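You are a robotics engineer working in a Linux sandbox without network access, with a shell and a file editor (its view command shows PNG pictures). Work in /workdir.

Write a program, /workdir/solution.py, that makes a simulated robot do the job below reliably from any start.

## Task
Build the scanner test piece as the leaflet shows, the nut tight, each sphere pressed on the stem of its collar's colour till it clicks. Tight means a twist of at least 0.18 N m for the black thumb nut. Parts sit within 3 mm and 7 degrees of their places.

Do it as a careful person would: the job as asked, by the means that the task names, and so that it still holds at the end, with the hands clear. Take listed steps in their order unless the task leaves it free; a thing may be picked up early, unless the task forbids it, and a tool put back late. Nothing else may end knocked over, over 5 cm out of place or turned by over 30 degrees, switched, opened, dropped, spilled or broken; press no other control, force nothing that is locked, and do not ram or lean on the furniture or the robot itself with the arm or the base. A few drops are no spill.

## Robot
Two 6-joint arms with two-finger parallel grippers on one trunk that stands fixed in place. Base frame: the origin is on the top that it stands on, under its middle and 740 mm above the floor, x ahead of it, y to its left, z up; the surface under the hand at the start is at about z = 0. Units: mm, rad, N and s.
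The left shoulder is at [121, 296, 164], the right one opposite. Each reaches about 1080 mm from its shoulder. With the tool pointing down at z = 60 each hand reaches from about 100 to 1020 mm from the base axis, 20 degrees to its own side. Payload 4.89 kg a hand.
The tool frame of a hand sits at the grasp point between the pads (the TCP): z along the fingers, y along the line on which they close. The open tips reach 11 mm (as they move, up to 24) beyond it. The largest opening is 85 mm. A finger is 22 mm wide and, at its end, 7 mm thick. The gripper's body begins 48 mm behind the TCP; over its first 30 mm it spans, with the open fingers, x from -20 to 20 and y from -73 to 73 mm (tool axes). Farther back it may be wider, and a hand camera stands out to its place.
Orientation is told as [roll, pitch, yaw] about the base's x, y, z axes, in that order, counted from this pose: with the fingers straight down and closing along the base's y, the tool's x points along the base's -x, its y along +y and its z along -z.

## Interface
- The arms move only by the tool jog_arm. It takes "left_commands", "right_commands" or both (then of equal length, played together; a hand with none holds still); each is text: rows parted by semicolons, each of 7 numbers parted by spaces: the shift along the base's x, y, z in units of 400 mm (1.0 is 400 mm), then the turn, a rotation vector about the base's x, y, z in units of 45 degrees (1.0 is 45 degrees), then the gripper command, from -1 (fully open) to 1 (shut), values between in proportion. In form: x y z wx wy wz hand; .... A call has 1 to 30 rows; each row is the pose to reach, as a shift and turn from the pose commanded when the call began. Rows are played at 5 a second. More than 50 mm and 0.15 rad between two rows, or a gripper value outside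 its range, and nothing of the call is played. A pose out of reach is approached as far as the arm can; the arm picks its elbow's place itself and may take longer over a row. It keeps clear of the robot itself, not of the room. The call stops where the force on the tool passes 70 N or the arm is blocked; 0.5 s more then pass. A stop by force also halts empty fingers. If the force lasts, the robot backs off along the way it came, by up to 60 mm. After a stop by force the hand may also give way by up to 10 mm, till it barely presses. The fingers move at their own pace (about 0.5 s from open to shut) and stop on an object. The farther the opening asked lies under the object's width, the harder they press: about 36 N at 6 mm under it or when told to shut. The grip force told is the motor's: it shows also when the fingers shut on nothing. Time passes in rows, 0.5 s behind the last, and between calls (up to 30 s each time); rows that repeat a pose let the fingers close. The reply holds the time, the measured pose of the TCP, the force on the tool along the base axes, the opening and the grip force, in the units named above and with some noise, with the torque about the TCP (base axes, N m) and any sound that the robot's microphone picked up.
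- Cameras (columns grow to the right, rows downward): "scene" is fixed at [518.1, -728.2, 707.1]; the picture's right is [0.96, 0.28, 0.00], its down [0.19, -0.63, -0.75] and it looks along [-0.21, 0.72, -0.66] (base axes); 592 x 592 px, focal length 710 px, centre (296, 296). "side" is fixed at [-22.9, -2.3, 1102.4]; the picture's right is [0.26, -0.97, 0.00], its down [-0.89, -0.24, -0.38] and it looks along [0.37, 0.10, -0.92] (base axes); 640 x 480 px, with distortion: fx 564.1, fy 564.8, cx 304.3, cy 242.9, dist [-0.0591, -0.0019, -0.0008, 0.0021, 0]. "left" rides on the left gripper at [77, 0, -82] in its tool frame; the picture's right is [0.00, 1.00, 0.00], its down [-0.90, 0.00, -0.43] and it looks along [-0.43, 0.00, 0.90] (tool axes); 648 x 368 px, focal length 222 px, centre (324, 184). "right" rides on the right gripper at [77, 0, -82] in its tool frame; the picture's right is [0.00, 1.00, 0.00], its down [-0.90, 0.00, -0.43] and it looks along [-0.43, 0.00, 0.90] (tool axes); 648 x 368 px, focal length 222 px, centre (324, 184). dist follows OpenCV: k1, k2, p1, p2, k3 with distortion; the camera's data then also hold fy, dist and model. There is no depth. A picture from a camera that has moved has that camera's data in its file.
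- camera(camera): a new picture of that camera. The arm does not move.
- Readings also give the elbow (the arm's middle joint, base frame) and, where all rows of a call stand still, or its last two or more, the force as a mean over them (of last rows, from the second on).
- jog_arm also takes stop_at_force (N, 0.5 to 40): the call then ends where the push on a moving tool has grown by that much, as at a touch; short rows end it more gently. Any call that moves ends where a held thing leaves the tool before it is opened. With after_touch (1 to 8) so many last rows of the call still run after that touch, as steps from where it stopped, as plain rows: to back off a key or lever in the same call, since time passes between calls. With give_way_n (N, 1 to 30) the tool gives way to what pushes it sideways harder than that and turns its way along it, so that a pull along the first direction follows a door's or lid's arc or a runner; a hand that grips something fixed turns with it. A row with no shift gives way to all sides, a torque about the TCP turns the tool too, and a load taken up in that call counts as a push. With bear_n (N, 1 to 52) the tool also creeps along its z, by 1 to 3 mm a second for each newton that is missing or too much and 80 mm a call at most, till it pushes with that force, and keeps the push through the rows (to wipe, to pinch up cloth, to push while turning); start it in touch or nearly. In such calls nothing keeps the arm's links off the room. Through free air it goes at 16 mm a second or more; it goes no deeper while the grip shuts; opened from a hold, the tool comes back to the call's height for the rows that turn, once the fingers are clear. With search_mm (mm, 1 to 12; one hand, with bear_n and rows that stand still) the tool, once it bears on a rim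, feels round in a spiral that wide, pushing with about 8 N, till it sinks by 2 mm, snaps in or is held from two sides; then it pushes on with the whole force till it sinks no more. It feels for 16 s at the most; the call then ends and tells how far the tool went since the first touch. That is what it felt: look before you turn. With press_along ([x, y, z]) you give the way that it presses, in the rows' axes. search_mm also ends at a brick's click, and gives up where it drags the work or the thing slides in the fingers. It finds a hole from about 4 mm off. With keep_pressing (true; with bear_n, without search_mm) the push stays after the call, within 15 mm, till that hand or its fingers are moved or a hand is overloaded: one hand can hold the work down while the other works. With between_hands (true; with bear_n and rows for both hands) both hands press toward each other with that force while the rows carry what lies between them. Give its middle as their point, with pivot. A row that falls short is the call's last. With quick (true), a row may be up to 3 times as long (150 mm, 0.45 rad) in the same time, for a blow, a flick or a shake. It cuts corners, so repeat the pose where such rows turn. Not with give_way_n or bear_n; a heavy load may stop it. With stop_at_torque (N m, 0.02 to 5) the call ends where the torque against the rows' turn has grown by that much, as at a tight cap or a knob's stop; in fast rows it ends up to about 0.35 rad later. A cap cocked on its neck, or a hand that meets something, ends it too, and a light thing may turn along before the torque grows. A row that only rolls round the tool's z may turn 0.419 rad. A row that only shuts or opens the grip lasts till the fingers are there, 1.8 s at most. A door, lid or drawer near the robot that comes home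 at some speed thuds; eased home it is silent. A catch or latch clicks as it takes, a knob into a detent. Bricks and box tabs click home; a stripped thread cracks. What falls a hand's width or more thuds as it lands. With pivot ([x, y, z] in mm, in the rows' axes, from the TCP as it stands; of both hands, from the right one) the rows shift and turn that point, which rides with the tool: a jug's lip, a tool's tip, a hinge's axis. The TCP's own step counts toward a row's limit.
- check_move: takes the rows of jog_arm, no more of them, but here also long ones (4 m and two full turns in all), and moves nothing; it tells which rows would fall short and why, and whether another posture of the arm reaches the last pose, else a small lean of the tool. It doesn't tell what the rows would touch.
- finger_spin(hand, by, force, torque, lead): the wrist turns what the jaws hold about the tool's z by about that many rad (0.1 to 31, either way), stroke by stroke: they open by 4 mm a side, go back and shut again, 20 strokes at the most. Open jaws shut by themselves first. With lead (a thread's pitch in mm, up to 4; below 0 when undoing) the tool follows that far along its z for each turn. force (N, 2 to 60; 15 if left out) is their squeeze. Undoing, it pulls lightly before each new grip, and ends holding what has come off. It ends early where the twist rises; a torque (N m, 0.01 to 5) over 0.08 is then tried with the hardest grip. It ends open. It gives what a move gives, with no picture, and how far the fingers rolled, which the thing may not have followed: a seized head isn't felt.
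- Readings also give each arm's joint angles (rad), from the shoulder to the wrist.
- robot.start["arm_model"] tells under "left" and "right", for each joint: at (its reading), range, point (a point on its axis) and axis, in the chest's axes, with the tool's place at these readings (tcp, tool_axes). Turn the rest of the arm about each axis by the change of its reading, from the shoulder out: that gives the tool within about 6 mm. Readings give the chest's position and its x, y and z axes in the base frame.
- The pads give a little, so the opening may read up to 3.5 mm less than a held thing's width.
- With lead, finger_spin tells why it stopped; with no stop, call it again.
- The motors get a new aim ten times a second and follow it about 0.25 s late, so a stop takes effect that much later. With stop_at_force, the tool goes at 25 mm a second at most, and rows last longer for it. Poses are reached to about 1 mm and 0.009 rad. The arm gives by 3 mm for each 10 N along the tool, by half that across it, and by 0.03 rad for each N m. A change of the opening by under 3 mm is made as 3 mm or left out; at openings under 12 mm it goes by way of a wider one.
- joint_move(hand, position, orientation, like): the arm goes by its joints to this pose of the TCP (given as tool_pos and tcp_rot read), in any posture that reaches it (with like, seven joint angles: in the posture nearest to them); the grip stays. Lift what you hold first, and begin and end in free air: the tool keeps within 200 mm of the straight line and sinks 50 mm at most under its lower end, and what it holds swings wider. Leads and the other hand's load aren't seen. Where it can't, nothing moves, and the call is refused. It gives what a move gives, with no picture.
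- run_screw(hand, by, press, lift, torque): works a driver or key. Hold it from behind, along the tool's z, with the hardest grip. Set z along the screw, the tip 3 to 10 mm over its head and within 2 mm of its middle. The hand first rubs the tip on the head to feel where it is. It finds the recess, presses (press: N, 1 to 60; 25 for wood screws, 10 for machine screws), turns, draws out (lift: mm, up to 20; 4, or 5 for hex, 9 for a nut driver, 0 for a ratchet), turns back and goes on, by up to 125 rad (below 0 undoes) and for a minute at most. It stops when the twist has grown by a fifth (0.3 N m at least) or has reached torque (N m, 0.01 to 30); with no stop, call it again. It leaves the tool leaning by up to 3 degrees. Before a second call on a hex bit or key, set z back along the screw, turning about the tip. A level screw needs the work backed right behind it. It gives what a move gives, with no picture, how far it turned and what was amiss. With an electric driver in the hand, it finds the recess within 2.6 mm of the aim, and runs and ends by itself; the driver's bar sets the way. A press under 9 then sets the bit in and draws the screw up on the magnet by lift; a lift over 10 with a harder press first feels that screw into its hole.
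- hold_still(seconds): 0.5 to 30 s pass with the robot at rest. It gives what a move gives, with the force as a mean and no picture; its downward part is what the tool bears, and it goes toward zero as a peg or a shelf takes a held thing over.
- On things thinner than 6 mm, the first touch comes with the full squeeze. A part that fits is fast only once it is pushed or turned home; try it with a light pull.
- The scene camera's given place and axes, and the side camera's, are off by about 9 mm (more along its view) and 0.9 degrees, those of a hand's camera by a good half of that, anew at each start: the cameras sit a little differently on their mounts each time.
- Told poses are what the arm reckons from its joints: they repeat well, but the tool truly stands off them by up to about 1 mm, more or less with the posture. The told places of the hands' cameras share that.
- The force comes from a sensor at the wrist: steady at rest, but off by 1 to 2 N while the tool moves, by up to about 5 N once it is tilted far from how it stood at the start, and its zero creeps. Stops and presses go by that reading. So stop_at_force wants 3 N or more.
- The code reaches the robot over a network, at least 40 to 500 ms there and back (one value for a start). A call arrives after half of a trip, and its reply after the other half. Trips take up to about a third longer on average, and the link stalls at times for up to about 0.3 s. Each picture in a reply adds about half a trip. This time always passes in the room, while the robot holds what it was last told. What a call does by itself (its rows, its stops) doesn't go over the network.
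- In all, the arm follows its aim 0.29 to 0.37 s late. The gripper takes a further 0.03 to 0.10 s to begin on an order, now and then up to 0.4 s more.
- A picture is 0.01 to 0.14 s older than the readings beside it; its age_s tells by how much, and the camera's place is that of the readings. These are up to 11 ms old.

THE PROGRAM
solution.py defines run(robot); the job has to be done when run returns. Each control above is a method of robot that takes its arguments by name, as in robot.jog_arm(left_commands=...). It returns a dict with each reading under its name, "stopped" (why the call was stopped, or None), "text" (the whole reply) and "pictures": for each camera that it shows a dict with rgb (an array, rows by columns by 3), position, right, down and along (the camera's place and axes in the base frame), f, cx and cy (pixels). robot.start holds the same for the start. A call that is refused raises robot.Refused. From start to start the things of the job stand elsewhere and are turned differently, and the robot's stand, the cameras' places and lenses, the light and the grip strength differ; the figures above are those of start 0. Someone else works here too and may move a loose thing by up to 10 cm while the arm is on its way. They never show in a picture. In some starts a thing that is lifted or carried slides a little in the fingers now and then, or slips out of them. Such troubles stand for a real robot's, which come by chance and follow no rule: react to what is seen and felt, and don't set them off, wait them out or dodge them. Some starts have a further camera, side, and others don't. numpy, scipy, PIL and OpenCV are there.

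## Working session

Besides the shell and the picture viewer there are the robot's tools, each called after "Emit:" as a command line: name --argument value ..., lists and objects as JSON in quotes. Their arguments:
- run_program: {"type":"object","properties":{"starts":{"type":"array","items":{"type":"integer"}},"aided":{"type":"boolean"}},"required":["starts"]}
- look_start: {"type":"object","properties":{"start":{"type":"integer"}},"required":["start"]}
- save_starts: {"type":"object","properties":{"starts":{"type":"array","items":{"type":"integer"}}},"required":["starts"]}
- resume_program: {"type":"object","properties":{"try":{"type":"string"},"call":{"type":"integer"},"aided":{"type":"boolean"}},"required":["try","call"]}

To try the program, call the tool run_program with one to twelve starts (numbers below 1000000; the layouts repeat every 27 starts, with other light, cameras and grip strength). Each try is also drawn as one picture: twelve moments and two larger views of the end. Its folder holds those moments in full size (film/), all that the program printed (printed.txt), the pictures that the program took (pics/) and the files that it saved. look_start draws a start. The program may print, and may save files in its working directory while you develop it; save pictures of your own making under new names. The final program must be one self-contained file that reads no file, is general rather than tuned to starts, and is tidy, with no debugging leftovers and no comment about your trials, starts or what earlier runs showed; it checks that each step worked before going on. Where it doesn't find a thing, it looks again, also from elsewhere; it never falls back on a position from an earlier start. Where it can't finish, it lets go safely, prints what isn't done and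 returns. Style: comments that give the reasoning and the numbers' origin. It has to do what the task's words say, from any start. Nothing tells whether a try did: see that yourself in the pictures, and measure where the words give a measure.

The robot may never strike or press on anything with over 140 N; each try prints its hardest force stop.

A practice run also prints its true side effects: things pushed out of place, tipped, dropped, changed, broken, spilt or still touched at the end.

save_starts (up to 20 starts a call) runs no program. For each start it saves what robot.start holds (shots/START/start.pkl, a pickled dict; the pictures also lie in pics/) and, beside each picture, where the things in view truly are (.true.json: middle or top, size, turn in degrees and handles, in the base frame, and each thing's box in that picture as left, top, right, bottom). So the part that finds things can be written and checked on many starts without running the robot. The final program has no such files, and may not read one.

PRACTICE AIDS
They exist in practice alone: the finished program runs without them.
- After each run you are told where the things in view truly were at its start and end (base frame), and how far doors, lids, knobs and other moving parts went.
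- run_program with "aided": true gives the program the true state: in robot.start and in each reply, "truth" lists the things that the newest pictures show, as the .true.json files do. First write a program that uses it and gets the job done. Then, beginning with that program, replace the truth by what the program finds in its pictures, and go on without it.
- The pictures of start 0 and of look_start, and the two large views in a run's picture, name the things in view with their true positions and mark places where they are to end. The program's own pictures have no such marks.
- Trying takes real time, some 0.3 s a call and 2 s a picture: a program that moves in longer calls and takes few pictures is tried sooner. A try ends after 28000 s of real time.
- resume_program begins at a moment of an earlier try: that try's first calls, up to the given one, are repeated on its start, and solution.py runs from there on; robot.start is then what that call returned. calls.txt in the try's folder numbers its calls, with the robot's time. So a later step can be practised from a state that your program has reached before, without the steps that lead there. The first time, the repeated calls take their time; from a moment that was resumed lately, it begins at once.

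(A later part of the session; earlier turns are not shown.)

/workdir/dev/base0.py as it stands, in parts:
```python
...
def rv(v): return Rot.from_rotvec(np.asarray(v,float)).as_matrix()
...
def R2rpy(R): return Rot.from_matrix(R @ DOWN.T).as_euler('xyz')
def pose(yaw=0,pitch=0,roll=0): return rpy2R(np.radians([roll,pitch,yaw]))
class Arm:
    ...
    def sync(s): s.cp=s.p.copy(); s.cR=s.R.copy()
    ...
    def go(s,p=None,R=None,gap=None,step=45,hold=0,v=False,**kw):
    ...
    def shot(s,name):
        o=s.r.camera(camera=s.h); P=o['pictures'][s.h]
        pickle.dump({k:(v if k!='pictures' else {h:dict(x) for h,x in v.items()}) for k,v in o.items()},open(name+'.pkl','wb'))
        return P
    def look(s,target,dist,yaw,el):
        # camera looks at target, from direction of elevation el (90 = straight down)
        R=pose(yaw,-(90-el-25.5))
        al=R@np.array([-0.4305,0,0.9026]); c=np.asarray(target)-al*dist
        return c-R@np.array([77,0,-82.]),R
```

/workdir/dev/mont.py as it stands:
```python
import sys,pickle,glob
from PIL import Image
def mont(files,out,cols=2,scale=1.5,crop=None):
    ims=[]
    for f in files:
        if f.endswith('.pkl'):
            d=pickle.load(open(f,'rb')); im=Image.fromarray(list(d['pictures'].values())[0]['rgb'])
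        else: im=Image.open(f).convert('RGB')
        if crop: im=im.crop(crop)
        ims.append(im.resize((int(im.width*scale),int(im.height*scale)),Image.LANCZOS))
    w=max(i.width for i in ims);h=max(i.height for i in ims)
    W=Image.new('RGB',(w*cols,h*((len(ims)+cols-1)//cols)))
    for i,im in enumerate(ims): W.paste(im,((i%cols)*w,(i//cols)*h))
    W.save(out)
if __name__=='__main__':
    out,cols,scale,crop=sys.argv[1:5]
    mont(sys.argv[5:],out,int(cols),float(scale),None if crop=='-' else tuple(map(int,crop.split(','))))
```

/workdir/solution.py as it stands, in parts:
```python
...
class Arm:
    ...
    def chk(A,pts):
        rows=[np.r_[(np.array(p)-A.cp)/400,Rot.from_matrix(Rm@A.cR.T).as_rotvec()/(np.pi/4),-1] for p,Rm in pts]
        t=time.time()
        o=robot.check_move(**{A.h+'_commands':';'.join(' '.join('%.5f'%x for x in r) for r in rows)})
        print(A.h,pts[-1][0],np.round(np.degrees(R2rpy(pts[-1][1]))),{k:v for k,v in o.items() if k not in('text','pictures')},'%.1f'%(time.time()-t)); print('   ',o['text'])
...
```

Emit:
run_program --starts '[0]'

```text
start 0: the program ran to its end; ended at 5 s after 12 calls; force stops 0; side effects: none; picture: runs/005_start0/film.png
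truly, at the start (base frame, mm): test piece base middle [286.0, 19.0, 35.0], turned 10.0 degrees; red stem middle [267.0, 398.0, 35.0], turned 37.0 degrees; yellow stem middle [449.0, 377.0, 44.0], turned -91.0 degrees; green stem middle [447.0, 215.0, 53.0], turned -91.0 degrees; blue stem middle [448.0, 323.0, 62.0], turned -91.0 degrees; large step plate middle [240.0, -266.0, 13.0], turned -6.0 degrees; medium step plate middle [438.0, -141.0, 13.0], turned 161.0 degrees; small step plate middle [268.0, -359.0, 11.0], turned -35.0 degrees; gauge cone middle [216.0, -196.0, 27.0], turned -38.0 degrees; red collar sphere middle [397.0, 288.0, 20.0], turned -129.0 degrees; yellow collar sphere middle [319.0, 316.0, 22.0], turned 143.0 degrees; green collar sphere middle [293.0, 190.0, 24.0], turned -57.0 degrees; blue collar sphere middle [358.0, 216.0, 32.0], turned -161.0 degrees; black thumb nut middle [398.0, -252.0, 17.0], turned 105.0 degrees; test piece leaflet middle [623.0, -72.0, 133.0], turned -94.0 degrees; sphere parts board middle [363.0, 297.0, 12.0], turned -91.0 degrees
truly, at the end (base frame, mm): test piece base middle [286.0, 19.0, 35.0], turned 10.0 degrees; red stem middle [267.0, 398.0, 35.0], turned 37.0 degrees; yellow stem middle [449.0, 377.0, 44.0], turned -91.0 degrees; green stem middle [447.0, 215.0, 53.0], turned -91.0 degrees; blue stem middle [448.0, 323.0, 62.0], turned -91.0 degrees; large step plate middle [240.0, -266.0, 13.0], turned -6.0 degrees; medium step plate middle [438.0, -141.0, 13.0], turned 161.0 degrees; small step plate middle [268.0, -359.0, 11.0], turned -35.0 degrees; gauge cone middle [216.0, -196.0, 27.0], turned -38.0 degrees; red collar sphere middle [397.0, 288.0, 20.0], turned -129.0 degrees; yellow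 collar sphere middle [319.0, 316.0, 22.0], turned 143.0 degrees; green collar sphere middle [293.0, 190.0, 24.0], turned -57.0 degrees; blue collar sphere middle [358.0, 216.0, 32.0], turned -161.0 degrees; black thumb nut middle [398.0, -252.0, 17.0], turned 105.0 degrees; gauge parts board middle [356.0, -243.0, 4.0], turned -94.0 degrees; sphere parts board middle [363.0, 297.0, 12.0], turned -91.0 degrees
d fall short': "row 13, 14, 15 (row 13: the arm would meet the robot's body; short by 23.0 mm and 0.0 rad; no clear posture reaches the last pose from here)"} 0.2
    left hand would fall short: row 13, 14, 15 (row 13: the arm would meet the robot's body; short by 23.0 mm and 0.0 rad; no clear posture reaches the last pose from here)
left [120, 420, 30] [ 0. 45.  0.] {'stopped': None, 'left hand would fall short': "row 14, 15 (row 14: the arm would meet the robot's body; short by 21.0 mm and 0.0 rad; no clear posture reaches the last pose from here)"} 0.2
    left hand would fall short: row 14, 15 (row 14: the arm would meet the robot's body; short by 21.0 mm and 0.0 rad; no clear posture reaches the last pose from here)
right [120, -420, 30] [0. 0. 0.] {'stopped': None, 'right hand would fall short': "row 6, 7, 8, 9, 10, 11, 12, 13, 14, 15 (row 6: the arm would meet the robot's body; short by 9.0 mm and 0.0 rad; no clear posture reaches the last pose from here)"} 0.3
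    right hand would fall short: row 6, 7, 8, 9, 10, 11, 12, 13, 14, 15 (row 6: the arm would meet the robot's body; short by 9.0 mm and 0.0 rad; no clear posture reaches the last pose from here)
right [120, -420, 30] [ 0. 45.  0.] {'stopped': None, 'right hand would fall short': "row 14, 15 (row 14: the arm would meet the robot's body; short by 21.0 mm and 0.0 rad; no clear posture reaches the last pose from here)"} 0.2
    right hand would fall short: row 14, 15 (row 14: the arm would meet the robot's body; short by 21.0 mm and 0.0 rad; no clear posture reaches the last pose from here)
right [66, 287, 15] [0. 0. 0.] {'stopped': None, 'right hand would fall short': 'row 2, 3, 4 (row 2: the arm would meet the other arm; short by 15.0 mm and 0.0 rad; no clear posture reaches the last pose from here)'} 0.3
    right hand would fall short: row 2, 3, 4 (row 2: the arm would meet the other arm; short by 15.0 mm and 0.0 rad; no clear posture reaches the last pose from here)
left [193, -380, 100] [0. 0. 0.] {'stopped': None, 'left hand would fall short': 'row 3 (row 3: the arm would meet the other arm; short by 133.0 mm and 0.0 rad; no clear posture reaches the last pose from here; it does with the tool turned by [-0.367, 0.367, 0.0] rad about the base axes)'} 0.2
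    left hand would fall short: row 3 (row 3: the arm would meet the other arm; short by 133.0 mm and 0.0 rad; no clear posture reaches the last pose from here; it does with the tool turned by [-0.367, 0.367, 0.0] rad about the base axes)
```

```bash
cd /workdir; cat runs/005*/printed.txt | cut -c1-900
```

```text
right t 2.1 to [ 400. -300.  330.] at [ 399.4 -300.2  329.4] [ 0.3 -0.2  0. ] F [ 0.9  0.6 -0.5] gap 85.3 stop None [] 1.3s
left t 4.0 to [420. 400. 330.] at [419.9 400.3 329.8] [ 0.1 -0.1  0. ] F [0.2 0.  0.4] gap 85.3 stop None [] 1.1s
left [267, 399, 90] [ -0. -15. -90.] {'stopped': None, 'left hand would fall short': "row 2 (row 2: the arm would meet the robot's body; short by 125.0 mm and 0.0 rad; no clear posture reaches the last pose from here; it does with the tool turned by [0.0, 0.262, -0.07] rad about the base axes)"} 0.2
    left hand would fall short: row 2 (row 2: the arm would meet the robot's body; short by 125.0 mm and 0.0 rad; no clear posture reaches the last pose from here; it does with the tool turned by [0.0, 0.262, -0.07] rad about the base axes)
left [267, 399, 30] [0. 0. 0.] {'stopped': None, 'left hand would fall short': "row 2 (row 2: the arm would meet the robot's body; short by 43.0 mm and 0.0 rad; no clear posture reaches the last pose from here; it does with the tool turned by [-0.192, 0.192, 0.0] rad about the base axes)"} 0.1
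    left hand would fall short: row 2 (row 2: the arm would meet the robot's body; short by 43.0 mm and 0.0 rad; no clear posture reaches the last pose from here; it does with the tool turned by [-0.192, 0.192, 0.0] rad about the base axes)
left [120, 420, 30] [0. 0. 0.] {'stopped': None, 'left hand would fall short': "row 6, 7, 8, 9, 10, 11, 12, 13, 14, 15 (row 6: the arm would meet the robot's body; short by 8.0 mm and 0.0 rad; no clear posture reaches the last pose from here)"} 0.2
    left hand would fall short: row 6, 7, 8, 9, 10, 11, 12, 13, 14, 15 (row 6: the arm would meet the robot's body; short by 8.0 mm and 0.0 rad; no clear posture reaches the last pose from here)
left [120, 420, 30] [  0.   0. 180.] {'stopped': None, 'left hand would fall short': "row 6, 7, 8, 9, 10, 11, 12, 13, 14, 15 (row 6: the arm would meet the robot's body; short by 8.0 mm and 0.0 rad; no clear posture reaches the last pose from here)"} 0.3
    left hand would fall short: row 6, 7, 8, 9, 10, 11, 12, 13, 14, 15 (row 6: the arm would meet the robot's body; short by 8.0 mm and 0.0 rad; no clear posture reaches the last pose from here)
left [120, 420, 30] [ 0. 30.  0.] {'stopped': None, 'left hand would fall short': "row 13, 14, 15 (row 13: the arm would meet the robot's body; short by 23.0 mm and 0.0 rad; no clear posture reaches the last pose from here)"} 0.2
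    left hand would fall short: row 13, 14, 15 (row 13: the arm would meet the robot's body; short by 23.0 mm and 0.0 rad; no clear posture reaches the last pose from here)
left [120, 420, 30] [ 0. 45.  0.] {'stopped': None, 'left hand would fall short': "row 14, 15 (row 14: the arm would meet the robot's body; short by 21.0 mm and 0.0 rad; no clear posture reaches the last pose from here)"} 0.2
    left hand would fall short: row 14, 15 (row 14: the arm would meet the robot's body; short by 21.0 mm and 0.0 rad; no clear posture reaches the last pose from here)
right [120, -420, 30] [0. 0. 0.] {'stopped': None, 'right hand would fall short': "row 6, 7, 8, 9, 10, 11, 12, 13, 14, 15 (row 6: the arm would meet the robot's body; short by 9.0 mm and 0.0 rad; no clear posture reaches the last pose from here)"} 0.3
    right hand would fall short: row 6, 7, 8, 9, 10, 11, 12, 13, 14, 15 (row 6: the arm would meet the robot's body; short by 9.0 mm and 0.0 rad; no clear posture reaches the last pose from here)
right [120, -420, 30] [ 0. 45.  0.] {'stopped': None, 'right hand would fall short': "row 14, 15 (row 14: the arm would meet the robot's body; short by 21.0 mm and 0.0 rad; no clear posture reaches the last pose from here)"} 0.2
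    right hand would fall short: row 14, 15 (row 14: the arm would meet the robot's body; short by 21.0 mm and 0.0 rad; no clear posture reaches the last pose from here)
right [66, 287, 15] [0. 0. 0.] {'stopped': None, 'right hand would fall short': 'row 2, 3, 4 (row 2: the arm would meet the other arm; short by 15.0 mm and 0.0 rad; no clear posture reaches the last pose from here)'} 0.3
    right hand would fall short: row 2, 3, 4 (row 2: the arm would meet the other arm; short by 15.0 mm and 0.0 rad; no clear posture reaches the last pose from here)
left [193, -380, 100] [0. 0. 0.] {'stopped': None, 'left hand would fall short': 'row 3 (row 3: the arm would meet the other arm; short by 133.0 mm and 0.0 rad; no clear posture reaches the last pose from here; it does with the tool turned by [-0.367, 0.367, 0.0] rad about the base axes)'} 0.2
    left hand would fall short: row 3 (row 3: the arm would meet the other arm; short by 133.0 mm and 0.0 rad; no clear posture reaches the last pose from here; it does with the tool turned by [-0.367, 0.367, 0.0] rad about the base axes)
```

```bash
cd /workdir; cat dev/base0.py > solution.py; cat >> solution.py <<'E'
def run(robot):
    R=Arm(robot,'right'); L=Arm(robot,'left')
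    R.go([400,-300,330]); L.go([420,400,330])
    def via(A,p,Rm,name):
        up=A.cp.copy(); up[2]=max(up[2],p[2],200)
        A.go(up); A.sync(); A.go([p[0],p[1],up[2]],Rm); A.sync(); A.go(p,Rm,hold=1); A.sync(); A.shot(name)
    # start 26: red stem lying at 196,346 ; spheres
    via(L,*L.look([196,346,8],150,0,100),'s0')
    via(L,*L.look([196,346,8],150,-30,115),'s1')
    via(L,*L.look([314,207,25],150,90,45),'s2')
    via(L,*L.look([314,207,25],140,0,50),'s3')
    via(L,*L.look([300,293,22],140,-60,70),'s4')
    via(L,*L.look([300,293,22],140,60,70),'s5')
    via(L,*L.look([450,315,60],190,0,35),'s6')
    via(L,*L.look([450,369,40],170,-90,40),'s7')
    L.go(L.cp+[0,0,200]); L.sync(); L.go([380,230,250],pose(0,0)); L.sync()
    # look at the left hand from the right one
    R.go([380,-150,330],pose(90,-60)); R.sync(); R.shot('g0')
    L.go(R=pose(90,0)); L.sync(); R.shot('g1')
    L.go(gap=0,hold=3); R.shot('g2'); L.shot('g3')
    L.go(R=pose(0,0)); L.sync(); R.shot('g4')
    R.go([400,-300,330],pose()); R.sync()
    via(R,*R.look([373,-341,14],150,0,30),'n0')
    via(R,*R.look([426,-359,24],150,0,30),'n1')
    R.go(R.cp+[0,0,150]); R.sync()
    R.go([400,-520,100],pose()); R.sync()
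    for g in (85,70,56,44,32,15,0):
        R.go([400,-520,32],gap=g,hold=3); R.shot('f%d'%g)
        o=R.go([400,-520,0],step=3,stop_at_force=4)
        o=robot.hold_still(seconds=0.5); print(g,o['right_tool_pos'],o['right_contact_force'],o['right_finger_gap'])
        R.sync()
    print(o['text'])
    R.go([400,-520,100])
E

```

```text
(no output)
```

Emit:
run_program --starts '[26]'

```text
start 26: the program ran to its end; ended at 121 s after 85 calls; force stops 0; side effects: none; picture: runs/006_start26/film.png
truly, at the start (base frame, mm): test piece base middle [337.0, -5.0, 35.0], turned 3.0 degrees; red stem middle [196.0, 346.0, 8.0], turned 81.0 degrees; yellow stem middle [452.0, 369.0, 44.0], turned -94.0 degrees; green stem middle [442.0, 207.0, 53.0], turned -94.0 degrees; blue stem middle [449.0, 315.0, 62.0], turned -94.0 degrees; large step plate middle [234.0, -263.0, 13.0], turned -172.0 degrees; medium step plate middle [432.0, -245.0, 13.0], turned 2.0 degrees; small step plate middle [343.0, -191.0, 13.0], turned 2.0 degrees; gauge cone middle [426.0, -359.0, 30.0], turned -84.0 degrees; red collar sphere middle [458.0, 99.0, 12.0], turned -85.0 degrees; yellow collar sphere middle [300.0, 293.0, 22.0], turned 32.0 degrees; green collar sphere middle [485.0, 269.0, 24.0], turned -93.0 degrees; blue collar sphere middle [314.0, 207.0, 32.0], turned 179.0 degrees; black thumb nut middle [373.0, -341.0, 17.0], turned -82.0 degrees; test piece leaflet middle [619.0, -12.0, 133.0], turned -92.0 degrees; gauge parts board middle [359.0, -276.0, 4.0], turned -86.0 degrees
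truly, at the end (base frame, mm): test piece base middle [337.0, -5.0, 35.0], turned 3.0 degrees; red stem middle [196.0, 346.0, 8.0], turned 81.0 degrees; yellow stem middle [452.0, 369.0, 44.0], turned -94.0 degrees; green stem middle [442.0, 207.0, 53.0], turned -94.0 degrees; blue stem middle [449.0, 315.0, 62.0], turned -94.0 degrees; large step plate middle [234.0, -263.0, 13.0], turned -172.0 degrees; medium step plate middle [432.0, -245.0, 13.0], turned 2.0 degrees; small step plate middle [343.0, -191.0, 13.0], turned 2.0 degrees; gauge cone middle [426.0, -359.0, 30.0], turned -84.0 degrees; red collar sphere middle [458.0, 99.0, 12.0], turned -85.0 degrees; yellow collar sphere middle [300.0, 293.0, 22.0], turned 32.0 degrees; green collar sphere middle [485.0, 269.0, 24.0], turned -93.0 degrees; blue collar sphere middle [314.0, 207.0, 32.0], turned 179.0 degrees; black thumb nut middle [373.0, -341.0, 17.0], turned -82.0 degrees; sphere parts board middle [362.0, 293.0, 12.0], turned -94.0 degrees; gauge parts board middle [359.0, -276.0, 4.0], turned -86.0 degrees
.5 stop stopped in row 6 (right hand): the force on the tool changed by as much as was asked; the commanded pose now lies on the row's line, as far along as the tool got [] 1.6s
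44 [399.9, -519.4, 22.1] [0.0, -0.2, 0.5] 44.5
right t 107.9 to [ 400. -520.   32.] at [ 400.4 -520.4   31.8] [-0.1  0.  -0.4] F [ 0.7 -0.5  0.5] gap 32.3 stop None [] 1.2s
right t 109.8 to [ 400. -520.    0.] at [ 400.2 -520.3   23.3] [ 0.   0.  -0.4] F [ 0.1 -0.2  0.8] gap 32.3 stop stopped in row 5 (right hand): the force on the tool changed by as much as was asked; the commanded pose now lies on the row's line, as far along as the tool got [] 1.5s
32 [400.2, -520.3, 23.3] [-0.1, 0.1, 0.3] 32.3
right t 112.5 to [ 400. -520.   32.] at [ 399.9 -520.1   32.3] [-0.1  0.  -0.4] F [-0.3  0.3  0.3] gap 15.2 stop None [] 1.6s
right t 114.2 to [ 400. -520.    0.] at [ 399.8 -520.2   24.4] [ 0.   0.  -0.4] F [ 0.  -0.3  1.5] gap 15.2 stop stopped in row 5 (right hand): the force on the tool changed by as much as was asked; the commanded pose now lies on the row's line, as far along as the tool got [] 1.5s
15 [399.8, -520.2, 24.4] [0.2, 0.1, 1.0] 15.2
right t 116.9 to [ 400. -520.   32.] at [ 399.6 -520.2   31.4] [ 0.   0.  -0.4] F [-0.2  0.1  0.3] gap 0.0 stop None [] 1.3s
right t 118.7 to [ 400. -520.    0.] at [ 400.2 -519.9   24. ] [ 0.   0.  -0.4] F [-0.3  1.1  1.4] gap 0.0 stop stopped in row 5 (right hand): the force on the tool changed by as much as was asked; the commanded pose now lies on the row's line, as far along as the tool got [] 1.5s
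0 [400.1, -520.0, 24.0] [-0.3, 0.6, 1.0] 0.0
time_s: 119.8
left_tool_pos: [380.2, 229.9, 250.0]
left_tcp_rot: [-0.002, 0.004, -0.002]
left_contact_force: [-0.7, 0.4, 0.1]
left_mean force: [-0.7, 0.44, 0.14]
left_wrist_torque: [-0.09, -0.08, -0.01]
left_finger_gap: 0.0
left_grip_force: 29.4
left_joint angles: [0.166, -0.328, 0.0, 2.087, 1.756, 1.569, 0.164]
left_elbow: [-76.0, 436.0, 566.0]
right_tool_pos: [400.1, -520.0, 24.0]
right_tcp_rot: [0.0, 0.0, -0.007]
right_contact_force: [-0.3, 0.6, 1.0]
right_mean force: [-0.24, 0.78, 1.23]
right_wrist_torque: [-0.07, -0.05, 0.01]
right_finger_gap: 0.0
right_grip_force: 26.4
right_joint angles: [-0.674, 0.014, 0.0, 2.525, 2.539, 1.571, -0.667]
right_elbow: [69.1, -418.1, 589.1]
chest position: [-0.1, -0.1, 163.9]
chest axes: [[1.0, 0.0, 0.0], [0.0, 1.0, 0.0], [0.0, 0.0, 1.0]]
right t 121.0 to [ 400. -520.  100.] at [ 399.5 -520.2  100. ] [-0.1 -0.1 -0.4] F [-0.4 -0.7  0.3] gap 0.0 stop None [] 1.1s
```

```bash
cd /workdir; R=runs/006_start26; grep -E '^[0-9]+ \[' $R/printed.txt; grep -v 'stop None' $R/printed.txt | grep left\ t | cut -c1-300; python3 dev/mont.py v/a.png 4 2.4 234,94,414,274 $R/s[0-7].pkl $R/n?.pkl;  python3 dev/mont.py v/b.png 3 1.5 124,0,524,368 $R/g[0-4].pkl $R/f32.pkl
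```

```text
85 [400.6, -519.8, 11.2] [0.7, -0.6, 1.2] 85.1
70 [399.3, -520.1, 16.4] [-0.2, -0.1, 1.3] 70.3
56 [400.0, -520.4, 19.8] [0.4, 0.4, 1.3] 56.2
44 [399.9, -519.4, 22.1] [0.0, -0.2, 0.5] 44.5
32 [400.2, -520.3, 23.3] [-0.1, 0.1, 0.3] 32.3
15 [399.8, -520.2, 24.4] [0.2, 0.1, 1.0] 15.2
0 [400.1, -520.0, 24.0] [-0.3, 0.6, 1.0] 0.0
```

View /workdir/v/a.png

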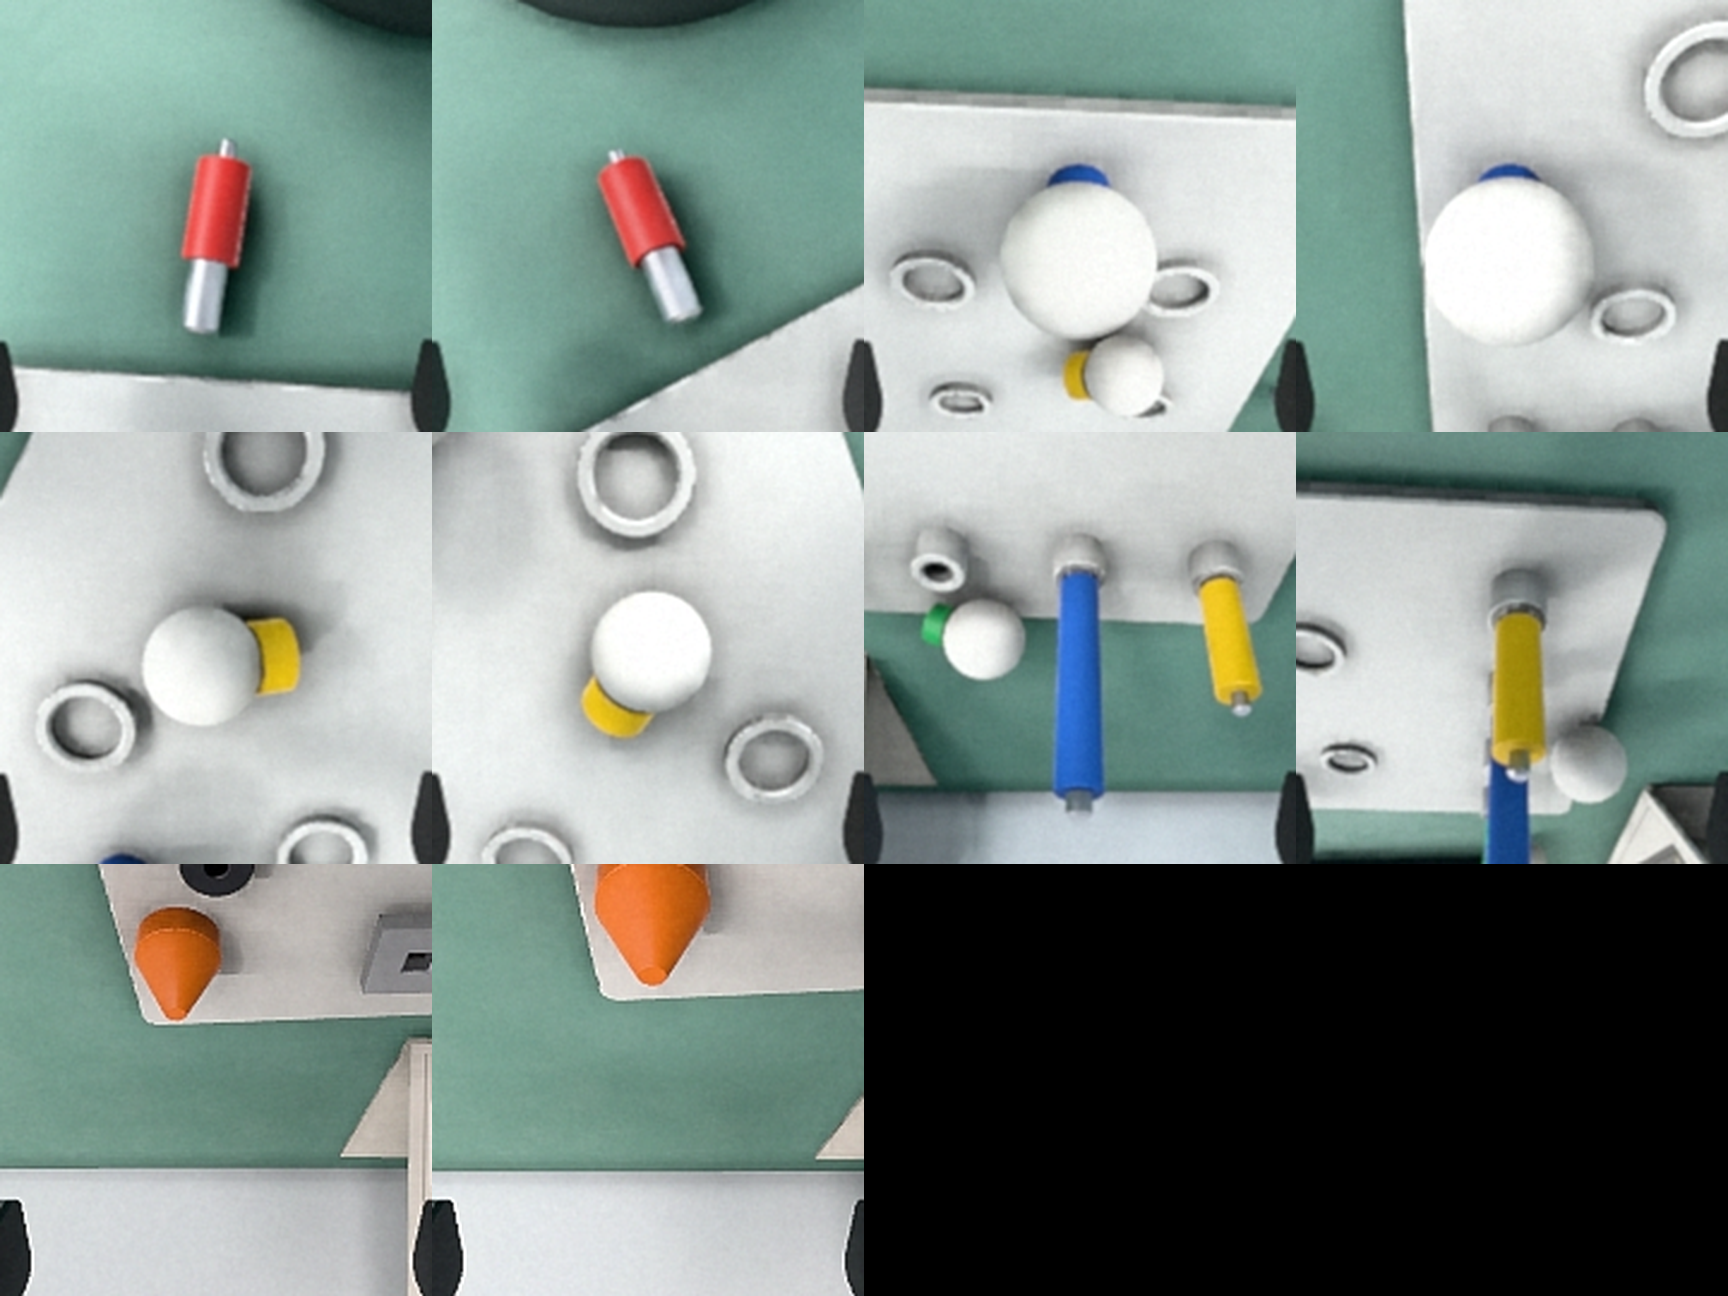

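View /workdir/v/b.png

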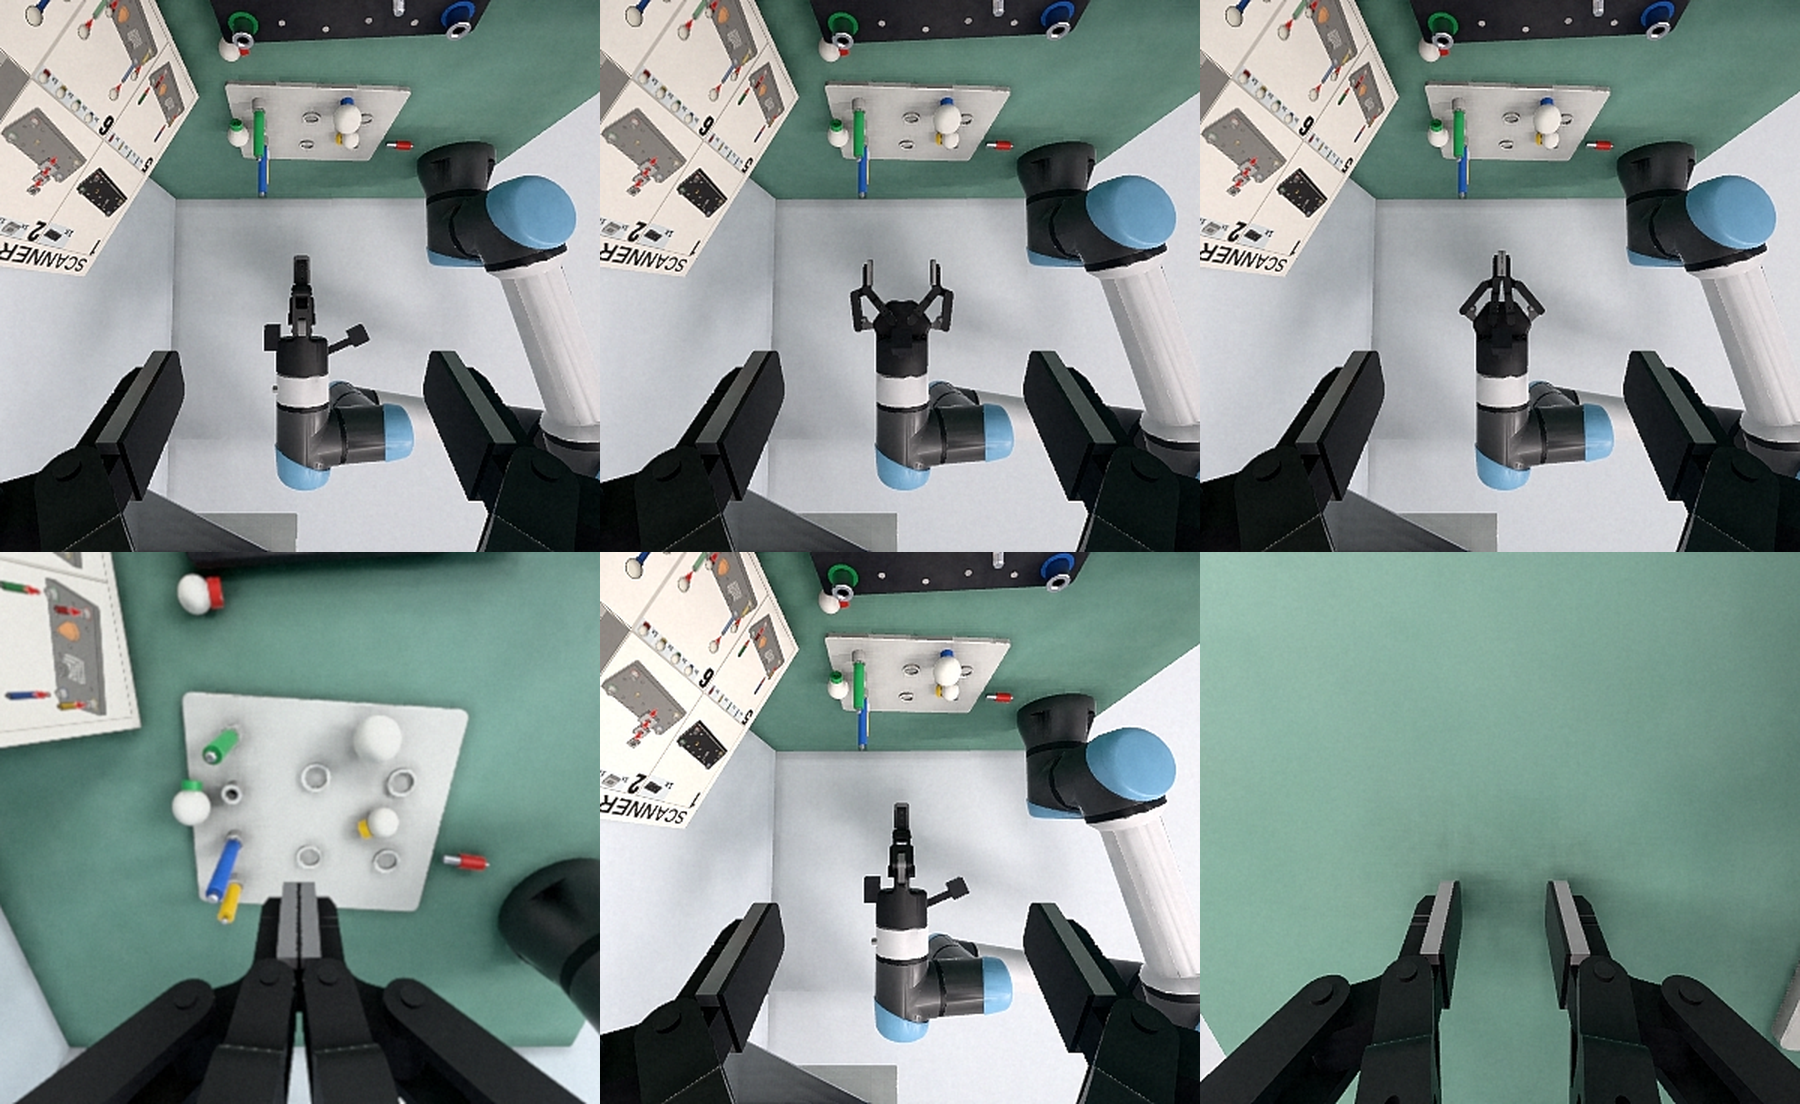

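```bash
cd /workdir; cat > dev/kin0.py <<'E'
import numpy as np
from scipy.spatial.transform import Rotation as Rot
DOWN = np.diag([-1.0, 1.0, -1.0])
UP=np.array([0,0,1.])
SIDE={'right':1.0,'left':-1.0}
def fk(h,q):
    s=SIDE[h]; q=np.atleast_2d(q); M=np.array([1,s,1.])
    c,sn=np.cos(q[:,0]),np.sin(q[:,0]); z=0*c
    u=np.c_[c,sn,z]; n=np.c_[-sn,c,z]
    d=lambda a: np.sin(a)[:,None]*u+np.cos(a)[:,None]*UP
    B=np.array([60,-420,164.])+0*u
    a2=d(q[:,1]); a3=d(q[:,1]+q[:,2]); e5=d(q[:,1]+q[:,2]-q[:,3]+np.pi/2)
    S=B+138*n; E=B+7*n+425*a2; W1=E+392*a3; W2=W1+127*n; W=W2+100*e5
    m=np.cross(n,e5)
    tz=np.cos(q[:,4:5])*n+np.sin(q[:,4:5])*m
    x0=-e5; y0=np.cross(tz,x0)
    tx=np.cos(q[:,5:6])*x0+np.sin(q[:,5:6])*y0
    p=W+242*tz
    o=dict(B=B,S=S,E=E,W1=W1,W2=W2,W=W,p=p,n=n,a2=a2,a3=a3,e5=e5,tz=tz,tx=tx)
    o={k:v*M for k,v in o.items()}
    o['R']=np.stack([o['tx'],np.cross(o['tz'],o['tx']),o['tz']],2)
    return o
def ik(h,p,R):
    s=SIDE[h]; M=np.array([1,s,1.]); p=np.atleast_2d(p)*M; R=R.reshape(-1,3,3)
    tx=R[:,:,0]*M; tz=R[:,:,2]*M
    W=p-242*tz-[60,-420,164.]; r=np.hypot(W[:,0],W[:,1])
    q1=np.arctan2(W[:,1],W[:,0])-np.arcsin(134/r)
    c,sn=np.cos(q1),np.sin(q1); u=np.c_[c,sn,0*c]; n=np.c_[-sn,c,0*c]
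    q5=np.arccos((tz*n).sum(1)); e5=np.cross(tz,n)/np.sin(q5)[:,None]
    V=W-100*e5; a=(V*u).sum(1); b=V[:,2]
    q3=np.arccos((a*a+b*b-425**2-392**2)/(2*425*392))
    q2=np.arctan2(a,b)-np.arctan2(392*np.sin(q3),425+392*np.cos(q3))
    q4=q2+q3+np.pi/2-np.arctan2((e5*u).sum(1),e5[:,2]); q4=(q4+1.335)%(2*np.pi)-1.335
    q6=np.arctan2((tx*np.cross(tz,-e5)).sum(1),-(tx*e5).sum(1))
    return np.c_[q1,q2,q3,q4,q5,q6]
def capsules(h,q):
    o=fk(h,q); B,S,E,W1,W2,W,n,a2,a3,e5,tz=[o[k] for k in 'B S E W1 W2 W n a2 a3 e5 tz'.split()]
    C={'sh':(B-100*UP,B+20*UP,60),'ua0':(S-100*n,S+20*n,60),'ua':(S,S+400*a2,50),'el':(E+20*n,E+140*n,55),'fa':(E+10*a3,E+390*a3,38),
       'w1':(W1-20*n,W1+120*n,40),'w2':(W2-10*e5,W2+110*e5,40),'w2b':(W-20*tz,W+60*tz,40),'w3':(W+60*tz,W+160*tz,40)}
    return o,C
E
cat dev/base0.py dev/kin0.py > solution.py; cat >> solution.py <<'E'
def run(robot):
    R=Arm(robot,'right'); L=Arm(robot,'left')
    R.go([450,-450,330]); L.go([450,450,330]); R.sync(); L.sync()
    o=robot.hold_still(seconds=0.5)
    Q={h:np.array(o[h+'_joint angles'])[[0,1,3,4,5,6]] for h in SIDE}
    for h in SIDE:
        f=fk(h,Q[h]); print(f['p'],o[h+'_tool_pos'],np.round(R2rpy(f['R'][0]),3),o[h+'_tcp_rot'],ik(h,f['p'],f['R']),Q[h])
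    rng=np.random.default_rng(0); D=[]
    for k in range(500):
        A=(R,L)[k%2]; s=SIDE[A.h]
        tilt=np.radians(rng.choice([0,rng.uniform(0,35),rng.uniform(0,70)])); az=rng.uniform(0,2*np.pi); 
        Rm=rv(tilt*np.array([np.cos(az),np.sin(az),0]))@pose(rng.uniform(-120,120))
        z=rng.uniform(20,200)
        kind=rng.choice(3,p=[.55,.15,.3]); a=rng.uniform(-0.7,1.5) 
        if kind==0: end=np.array([60,-420*s,z]); d=np.array([np.cos(a),s*np.sin(a),0])
        elif kind==1: end=np.array([0,0,z]); d=np.array([np.cos(a-.4),s*np.sin(a-.4),0])
        else: end=np.array([60,420*s,z]); a=rng.uniform(-1.4,0.1); d=np.array([np.cos(a),s*np.sin(a),0])
        pts=[end+d*r for r in np.linspace(450,70,29)]
        g=rng.choice([-1,-1,0.])
        rows=[np.r_[(np.array(p)-A.cp)/400,Rot.from_matrix(Rm@A.cR.T).as_rotvec()/(np.pi/4),g] for p in pts]
        o=robot.check_move(**{A.h+'_commands':';'.join(' '.join('%.5f'%x for x in r) for r in rows)})
        D.append((A.h,kind,np.array(pts),Rm,g,o['text']))
    pickle.dump((Q,D),open('chk.pkl','wb'))
E

```

```text
(no output)
```

Emit:
run_program --starts '[0]'

```text
start 0: the program ran to its end; ended at 39 s after 503 calls; force stops 0; side effects: none; picture: runs/007_start0/film.png
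truly, at the start (base frame, mm): test piece base middle [286.0, 19.0, 35.0], turned 10.0 degrees; red stem middle [267.0, 398.0, 35.0], turned 37.0 degrees; yellow stem middle [449.0, 377.0, 44.0], turned -91.0 degrees; green stem middle [447.0, 215.0, 53.0], turned -91.0 degrees; blue stem middle [448.0, 323.0, 62.0], turned -91.0 degrees; large step plate middle [240.0, -266.0, 13.0], turned -6.0 degrees; medium step plate middle [438.0, -141.0, 13.0], turned 161.0 degrees; small step plate middle [268.0, -359.0, 11.0], turned -35.0 degrees; gauge cone middle [216.0, -196.0, 27.0], turned -38.0 degrees; red collar sphere middle [397.0, 288.0, 20.0], turned -129.0 degrees; yellow collar sphere middle [319.0, 316.0, 22.0], turned 143.0 degrees; green collar sphere middle [293.0, 190.0, 24.0], turned -57.0 degrees; blue collar sphere middle [358.0, 216.0, 32.0], turned -161.0 degrees; black thumb nut middle [398.0, -252.0, 17.0], turned 105.0 degrees; test piece leaflet middle [623.0, -72.0, 133.0], turned -94.0 degrees; sphere parts board middle [363.0, 297.0, 12.0], turned -91.0 degrees
truly, at the end (base frame, mm): test piece base middle [286.0, 19.0, 35.0], turned 10.0 degrees; red stem middle [267.0, 398.0, 35.0], turned 37.0 degrees; yellow stem middle [449.0, 377.0, 44.0], turned -91.0 degrees; green stem middle [447.0, 215.0, 53.0], turned -91.0 degrees; blue stem middle [448.0, 323.0, 62.0], turned -91.0 degrees; large step plate middle [240.0, -266.0, 13.0], turned -6.0 degrees; medium step plate middle [438.0, -141.0, 13.0], turned 161.0 degrees; small step plate middle [268.0, -359.0, 11.0], turned -35.0 degrees; gauge cone middle [216.0, -196.0, 27.0], turned -38.0 degrees; red collar sphere middle [397.0, 288.0, 20.0], turned -129.0 degrees; yellow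 collar sphere middle [319.0, 316.0, 22.0], turned 143.0 degrees; green collar sphere middle [293.0, 190.0, 24.0], turned -57.0 degrees; blue collar sphere middle [358.0, 216.0, 32.0], turned -161.0 degrees; black thumb nut middle [398.0, -252.0, 17.0], turned 105.0 degrees; sphere parts board middle [363.0, 297.0, 12.0], turned -91.0 degrees; gauge parts board middle [356.0, -243.0, 4.0], turned -94.0 degrees
right t 2.7 to [ 450. -450.  330.] at [ 449.4 -449.8  329.5] [ 0.3 -0.2  0. ] F [ 0.5  0.6 -0.8] gap 85.3 stop None [] 1.1s
left t 4.4 to [450. 450. 330.] at [449.8 450.3 329.8] [ 0.1 -0.1  0. ] F [0.  0.3 0.4] gap 85.3 stop None [] 0.7s
[[ 449.52745834 -449.66569214  329.26467256]] [449.9, -449.7, 329.6] [0.    0.001 0.   ] [0.0, -0.002, 0.0] [[-0.426 -0.298  1.866  1.567  1.571 -0.426]] [-0.426 -0.298  1.866  1.567  1.571 -0.426]
[[449.83585108 450.61279928 329.78125106]] [449.7, 450.2, 329.6] [-0.     0.001  0.002] [0.0, 0.002, 0.0] [[-0.428 -0.297  1.864  1.566  1.571 -0.426]] [-0.428 -0.297  1.864  1.566  1.571 -0.426]
```

```bash
cd /workdir; cat > dev/fitchk.py <<'E'
import pickle,re,collections,warnings,sys
warnings.simplefilter('ignore')
sys.path.insert(0,'/workdir/dev')
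from kin0 import *
Q,D=pickle.load(open('/workdir/runs/007_start0/chk.pkl','rb'))
def segd(a,b,c,d):
    t=np.linspace(0,1,41)[:,None]; P=a+(b-a)*t; v=d-c; s=np.clip((P-c)@v/(v@v),0,1)[:,None]
    return np.linalg.norm(P-c-s*v,axis=1).min()
def caps(h,q,g):
    o,C=capsules(h,q); C={k:(a[0],b[0],r) for k,(a,b,r) in C.items()}
    p=o['p'][0];R=o['R'][0]; T=lambda *v:p+R@np.array(v,float)
    C['cam']=(T(80,0,-95),T(80,0.1,-95),20); C['box']=(T(-45,0,-95),T(-45,0.1,-95),20)
    for s in(1,-1):
        C['f%d'%s]=(T(0,s*50,5),T(0,s*50,-30),10); C['k%d'%s]=(T(0,s*62,-30),T(0,s*62,-70),12)
    return C
why=collections.Counter(); out=collections.defaultdict(list)
for h,kind,pts,Rm,g,text in D:
    m=re.search(r'\(row (\d+): ([^;]*);',text)
    if not m: why['ok']+=1; continue
    k=int(m[1])-1; why[m[2],kind,k==0]+=1
    if k==0: continue
    oh='left' if h=='right' else 'right'; O=caps(oh,Q[oh],-1)
    res=[]
    for j in (k-1,k):
        q=ik(h,pts[j],Rm)[0]
        if np.isnan(q).any(): res.append((np.nan,'nan',q)); continue
        C=caps(h,q,g); d={}
        for a,(p0,p1,r) in C.items():
            if a not in('sh','ua0'): d[a,'pole']=segd(p0,p1,np.array([0,0,0.]),np.array([0,0,1100.]))-r
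            for b,(c0,c1,r2) in O.items(): d[a,'o_'+b]=segd(p0,p1,c0,c1)-r-r2
            for b in ('sh','ua0','ua','fa'):
                if a in('sh','ua0','ua','el') or (a=='fa' and b in('ua','fa')) or (b=='fa' and a in('w1','w2')): continue
                c0,c1,r2=C[b]; d[a,b]=segd(p0,p1,c0,c1)-r-r2
        b=min(d,key=d.get); res.append((d[b],b,q))
    out[m[2],res[1][1]].append((round(res[0][0]),round(res[1][0]) if res[1][1]!='nan' else None) if res[0][1]!='nan' else None)
    if 'meet' not in m[2]: print(m[2],np.round(res[1][2],2))
print(why)
for k,v in sorted(out.items(),key=str): print(k,len(v),[tuple(map(lambda x:x if x is None else int(x),a)) if a else a for a in v[:14]])
E
python3 dev/fitchk.py | cut -c1-260 | tail -70
```

```text
joint 6 at its end (1 is at the shoulder) [1.17 0.98 0.69 1.19 1.78 3.1 ]
joint 6 at its end (1 is at the shoulder) [1.14 0.66 1.3  2.39 1.4  3.09]
joint 3 at its end (1 is at the shoulder) [1.06  nan  nan  nan 1.28 0.51]
joint 6 at its end (1 is at the shoulder) [1.07 0.71 1.45 2.16 1.57 3.09]
joint 3 at its end (1 is at the shoulder) [1.17  nan  nan  nan 1.88 2.43]
joint 6 at its end (1 is at the shoulder) [1.14 0.12 2.16 2.28 1.57 3.1 ]
joint 6 at its end (1 is at the shoulder) [1.09 0.16 1.89 1.93 1.44 3.09]
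joint 6 at its end (1 is at the shoulder) [1.11 0.27 2.3  2.76 1.55 3.09]
joint 6 at its end (1 is at the shoulder) [1.21 0.91 0.79 1.7  2.17 3.1 ]
joint 6 at its end (1 is at the shoulder) [1.13 0.81 1.18 1.47 1.65 3.1 ]
joint 6 at its end (1 is at the shoulder) [ 1.22 -0.11  2.33  2.5   1.61  3.09]
joint 6 at its end (1 is at the shoulder) [1.15 0.86 1.38 2.51 2.08 3.1 ]
Counter({("the arm would meet the robot's body", 0, False): 261, ('the arm would meet the other arm', 2, False): 118, ("the arm would meet the robot's body", 1, False): 31, 'ok': 29, ('joint 3 at its end (1 is at the shoulder)', 2, True): 16, ('joint 6 at its 
("the arm would meet the robot's body", ('box', 'pole')) 1 [(51, 40)]
("the arm would meet the robot's body", ('box', 'ua0')) 7 [(23, 4), (41, 25), (37, 18), (28, 11), (23, 3), (35, 22), (43, 31)]
("the arm would meet the robot's body", ('cam', 'fa')) 1 [(-4, -8)]
("the arm would meet the robot's body", ('cam', 'pole')) 8 [(13, 14), (20, 13), (24, 22), (11, -2), (12, 1), (42, 29), (0, -8), (3, -5)]
("the arm would meet the robot's body", ('cam', 'sh')) 1 [(30, 16)]
("the arm would meet the robot's body", ('cam', 'ua0')) 59 [(20, 3), (36, 18), (32, 18), (30, 14), (14, 0), (18, 1), (28, 10), (20, 4), (22, 10), (15, 5), (19, 0), (23, 11), (13, 4), (44, 27)]
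("the arm would meet the robot's body", ('el', 'pole')) 19 [(-24, -43), (15, 3), (-10, -16), (-49, -48), (29, 1), (12, -1), (20, -6), (19, -10), (33, 19), (10, -3), (14, -4), (-10, -20), (25, 7), (11, -6)]
("the arm would meet the robot's body", ('f-1', 'sh')) 3 [(40, 27), (23, 10), (32, 18)]
("the arm would meet the robot's body", ('f-1', 'ua0')) 24 [(24, 10), (13, -2), (19, 9), (2, -15), (24, 14), (32, 15), (25, 5), (44, 24), (18, 7), (30, 20), (21, -2), (36, 14), (24, 7), (19, 6)]
("the arm would meet the robot's body", ('f1', 'pole')) 1 [(40, 27)]
("the arm would meet the robot's body", ('f1', 'sh')) 4 [(23, 10), (29, 16), (41, 27), (49, 36)]
("the arm would meet the robot's body", ('f1', 'ua0')) 18 [(16, 3), (17, 0), (22, 2), (22, 5), (20, 6), (24, 15), (38, 25), (17, 0), (41, 23), (24, 8), (19, 3), (25, 8), (32, 16), (26, 12)]
("the arm would meet the robot's body", ('k-1', 'pole')) 5 [(10, -3), (48, 35), (51, 40), (29, 17), (29, 18)]
("the arm would meet the robot's body", ('k-1', 'ua0')) 36 [(41, 24), (30, 16), (28, 12), (40, 30), (13, -5), (23, 4), (30, 14), (45, 27), (33, 17), (30, 14), (21, 0), (38, 22), (20, 4), (29, 13)]
("the arm would meet the robot's body", ('k1', 'pole')) 3 [(41, 28), (47, 34), (37, 27)]
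("the arm would meet the robot's body", ('k1', 'ua0')) 40 [(34, 27), (41, 25), (42, 24), (34, 21), (28, 12), (44, 25), (40, 19), (43, 23), (42, 25), (34, 18), (37, 19), (30, 15), (28, 12), (41, 25)]
("the arm would meet the robot's body", ('ua', 'pole')) 1 [(26, -12)]
("the arm would meet the robot's body", ('w1', 'sh')) 34 [(42, 34), (44, 34), (45, 33), (43, 33), (40, 29), (43, 31), (39, 26), (37, 30), (46, 33), (42, 29), (41, 29), (47, 35), (38, 26), (38, 30)]
("the arm would meet the robot's body", ('w2', 'pole')) 12 [(4, -4), (21, 14), (-35, -35), (-1, -2), (3, 3), (-32, -36), (-37, -30), (-32, -31), (-24, -23), (-19, -31), (-8, -21), (-37, -32)]
("the arm would meet the robot's body", ('w2', 'ua')) 6 [(42, 30), (45, 33), (49, 36), (40, 29), (43, 32), (39, 30)]
("the arm would meet the robot's body", ('w2', 'ua0')) 5 [(41, 24), (52, 40), (41, 28), (36, 25), (39, 25)]
("the arm would meet the robot's body", ('w2b', 'pole')) 2 [(-38, -35), (1, -12)]
("the arm would meet the robot's body", ('w2b', 'ua')) 1 [(31, 16)]
("the arm would meet the robot's body", ('w3', 'pole')) 2 [(4, -2), (30, 22)]
('joint 3 at its end (1 is at the shoulder)', 'nan') 2 [None, (33, None)]
('joint 6 at its end (1 is at the shoulder)', ('cam', 'o_ua0')) 1 [(78, 67)]
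('joint 6 at its end (1 is at the shoulder)', ('el', 'pole')) 2 [(22, 17), (16, 12)]
('joint 6 at its end (1 is at the shoulder)', ('k-1', 'pole')) 1 [(38, 26)]
('joint 6 at its end (1 is at the shoulder)', ('k1', 'o_ua0')) 3 [(49, 39), (58, 49), (24, 16)]
('joint 6 at its end (1 is at the shoulder)', ('w2', 'o_ua0')) 1 [(10, 0)]
('joint 6 at its end (1 is at the shoulder)', ('w2', 'pole')) 2 [(64, 57), (72, 65)]
('the arm would meet the other arm', ('box', 'o_ua')) 2 [(16, 3), (26, 12)]
('the arm would meet the other arm', ('box', 'o_ua0')) 6 [(17, 6), (4, -9), (9, -4), (3, -10), (19, 8), (-3, -16)]
('the arm would meet the other arm', ('cam', 'o_ua')) 7 [(20, 10), (25, 15), (25, 21), (18, 4), (11, -1), (22, 9), (11, 2)]
('the arm would meet the other arm', ('cam', 'o_ua0')) 31 [(21, 12), (26, 13), (10, -3), (29, 19), (27, 15), (15, 5), (14, 1), (12, 2), (2, -12), (18, 9), (30, 20), (10, -3), (9, 0), (16, 4)]
('the arm would meet the other arm', ('el', 'pole')) 4 [(10, 5), (18, 14), (2, -4), (-8, -14)]
('the arm would meet the other arm', ('f-1', 'o_ua0')) 6 [(11, 1), (11, -2), (15, 4), (24, 14), (11, 1), (20, 8)]
('the arm would meet the other arm', ('f1', 'o_ua0')) 4 [(24, 14), (25, 13), (20, 8), (11, 0)]
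('the arm would meet the other arm', ('k-1', 'o_ua0')) 18 [(17, 4), (17, 4), (6, -8), (25, 13), (16, 3), (21, 11), (15, 4), (17, 4), (3, -11), (15, 3), (11, 1), (6, -5), (12, 0), (20, 9)]
('the arm would meet the other arm', ('k1', 'o_ua0')) 26 [(8, -6), (10, -3), (16, 8), (15, 3), (15, 3), (23, 13), (14, 1), (20, 8), (19, 8), (18, 5), (32, 24), (13, 1), (30, 21), (11, -2)]
('the arm would meet the other arm', ('w2', 'o_k1')) 2 [None, (6, -5)]
('the arm would meet the other arm', ('w2', 'o_ua')) 6 [(4, -7), (8, -3), (13, 0), (32, 20), (2, -9), (8, -5)]
('the arm would meet the other arm', ('w2', 'o_ua0')) 2 [(23, 11), (15, 7)]
('the arm would meet the other arm', ('w2', 'pole')) 1 [(-7, -6)]
('the arm would meet the other arm', ('w2b', 'o_f-1')) 2 [(7, -3), (3, 3)]
('the arm would meet the other arm', ('w2b', 'o_f1')) 1 [(13, 3)]
('the arm would meet the other arm', ('w2b', 'o_k-1')) 1 [(4, 5)]
('the arm would meet the other arm', ('w2b', 'o_ua')) 1 [(21, 8)]
('the arm would meet the other arm', ('w3', 'o_ua0')) 7 [(14, 2), (10, -3), (11, -3), (26, 15), (16, 3), (25, 12), (25, 13)]
```

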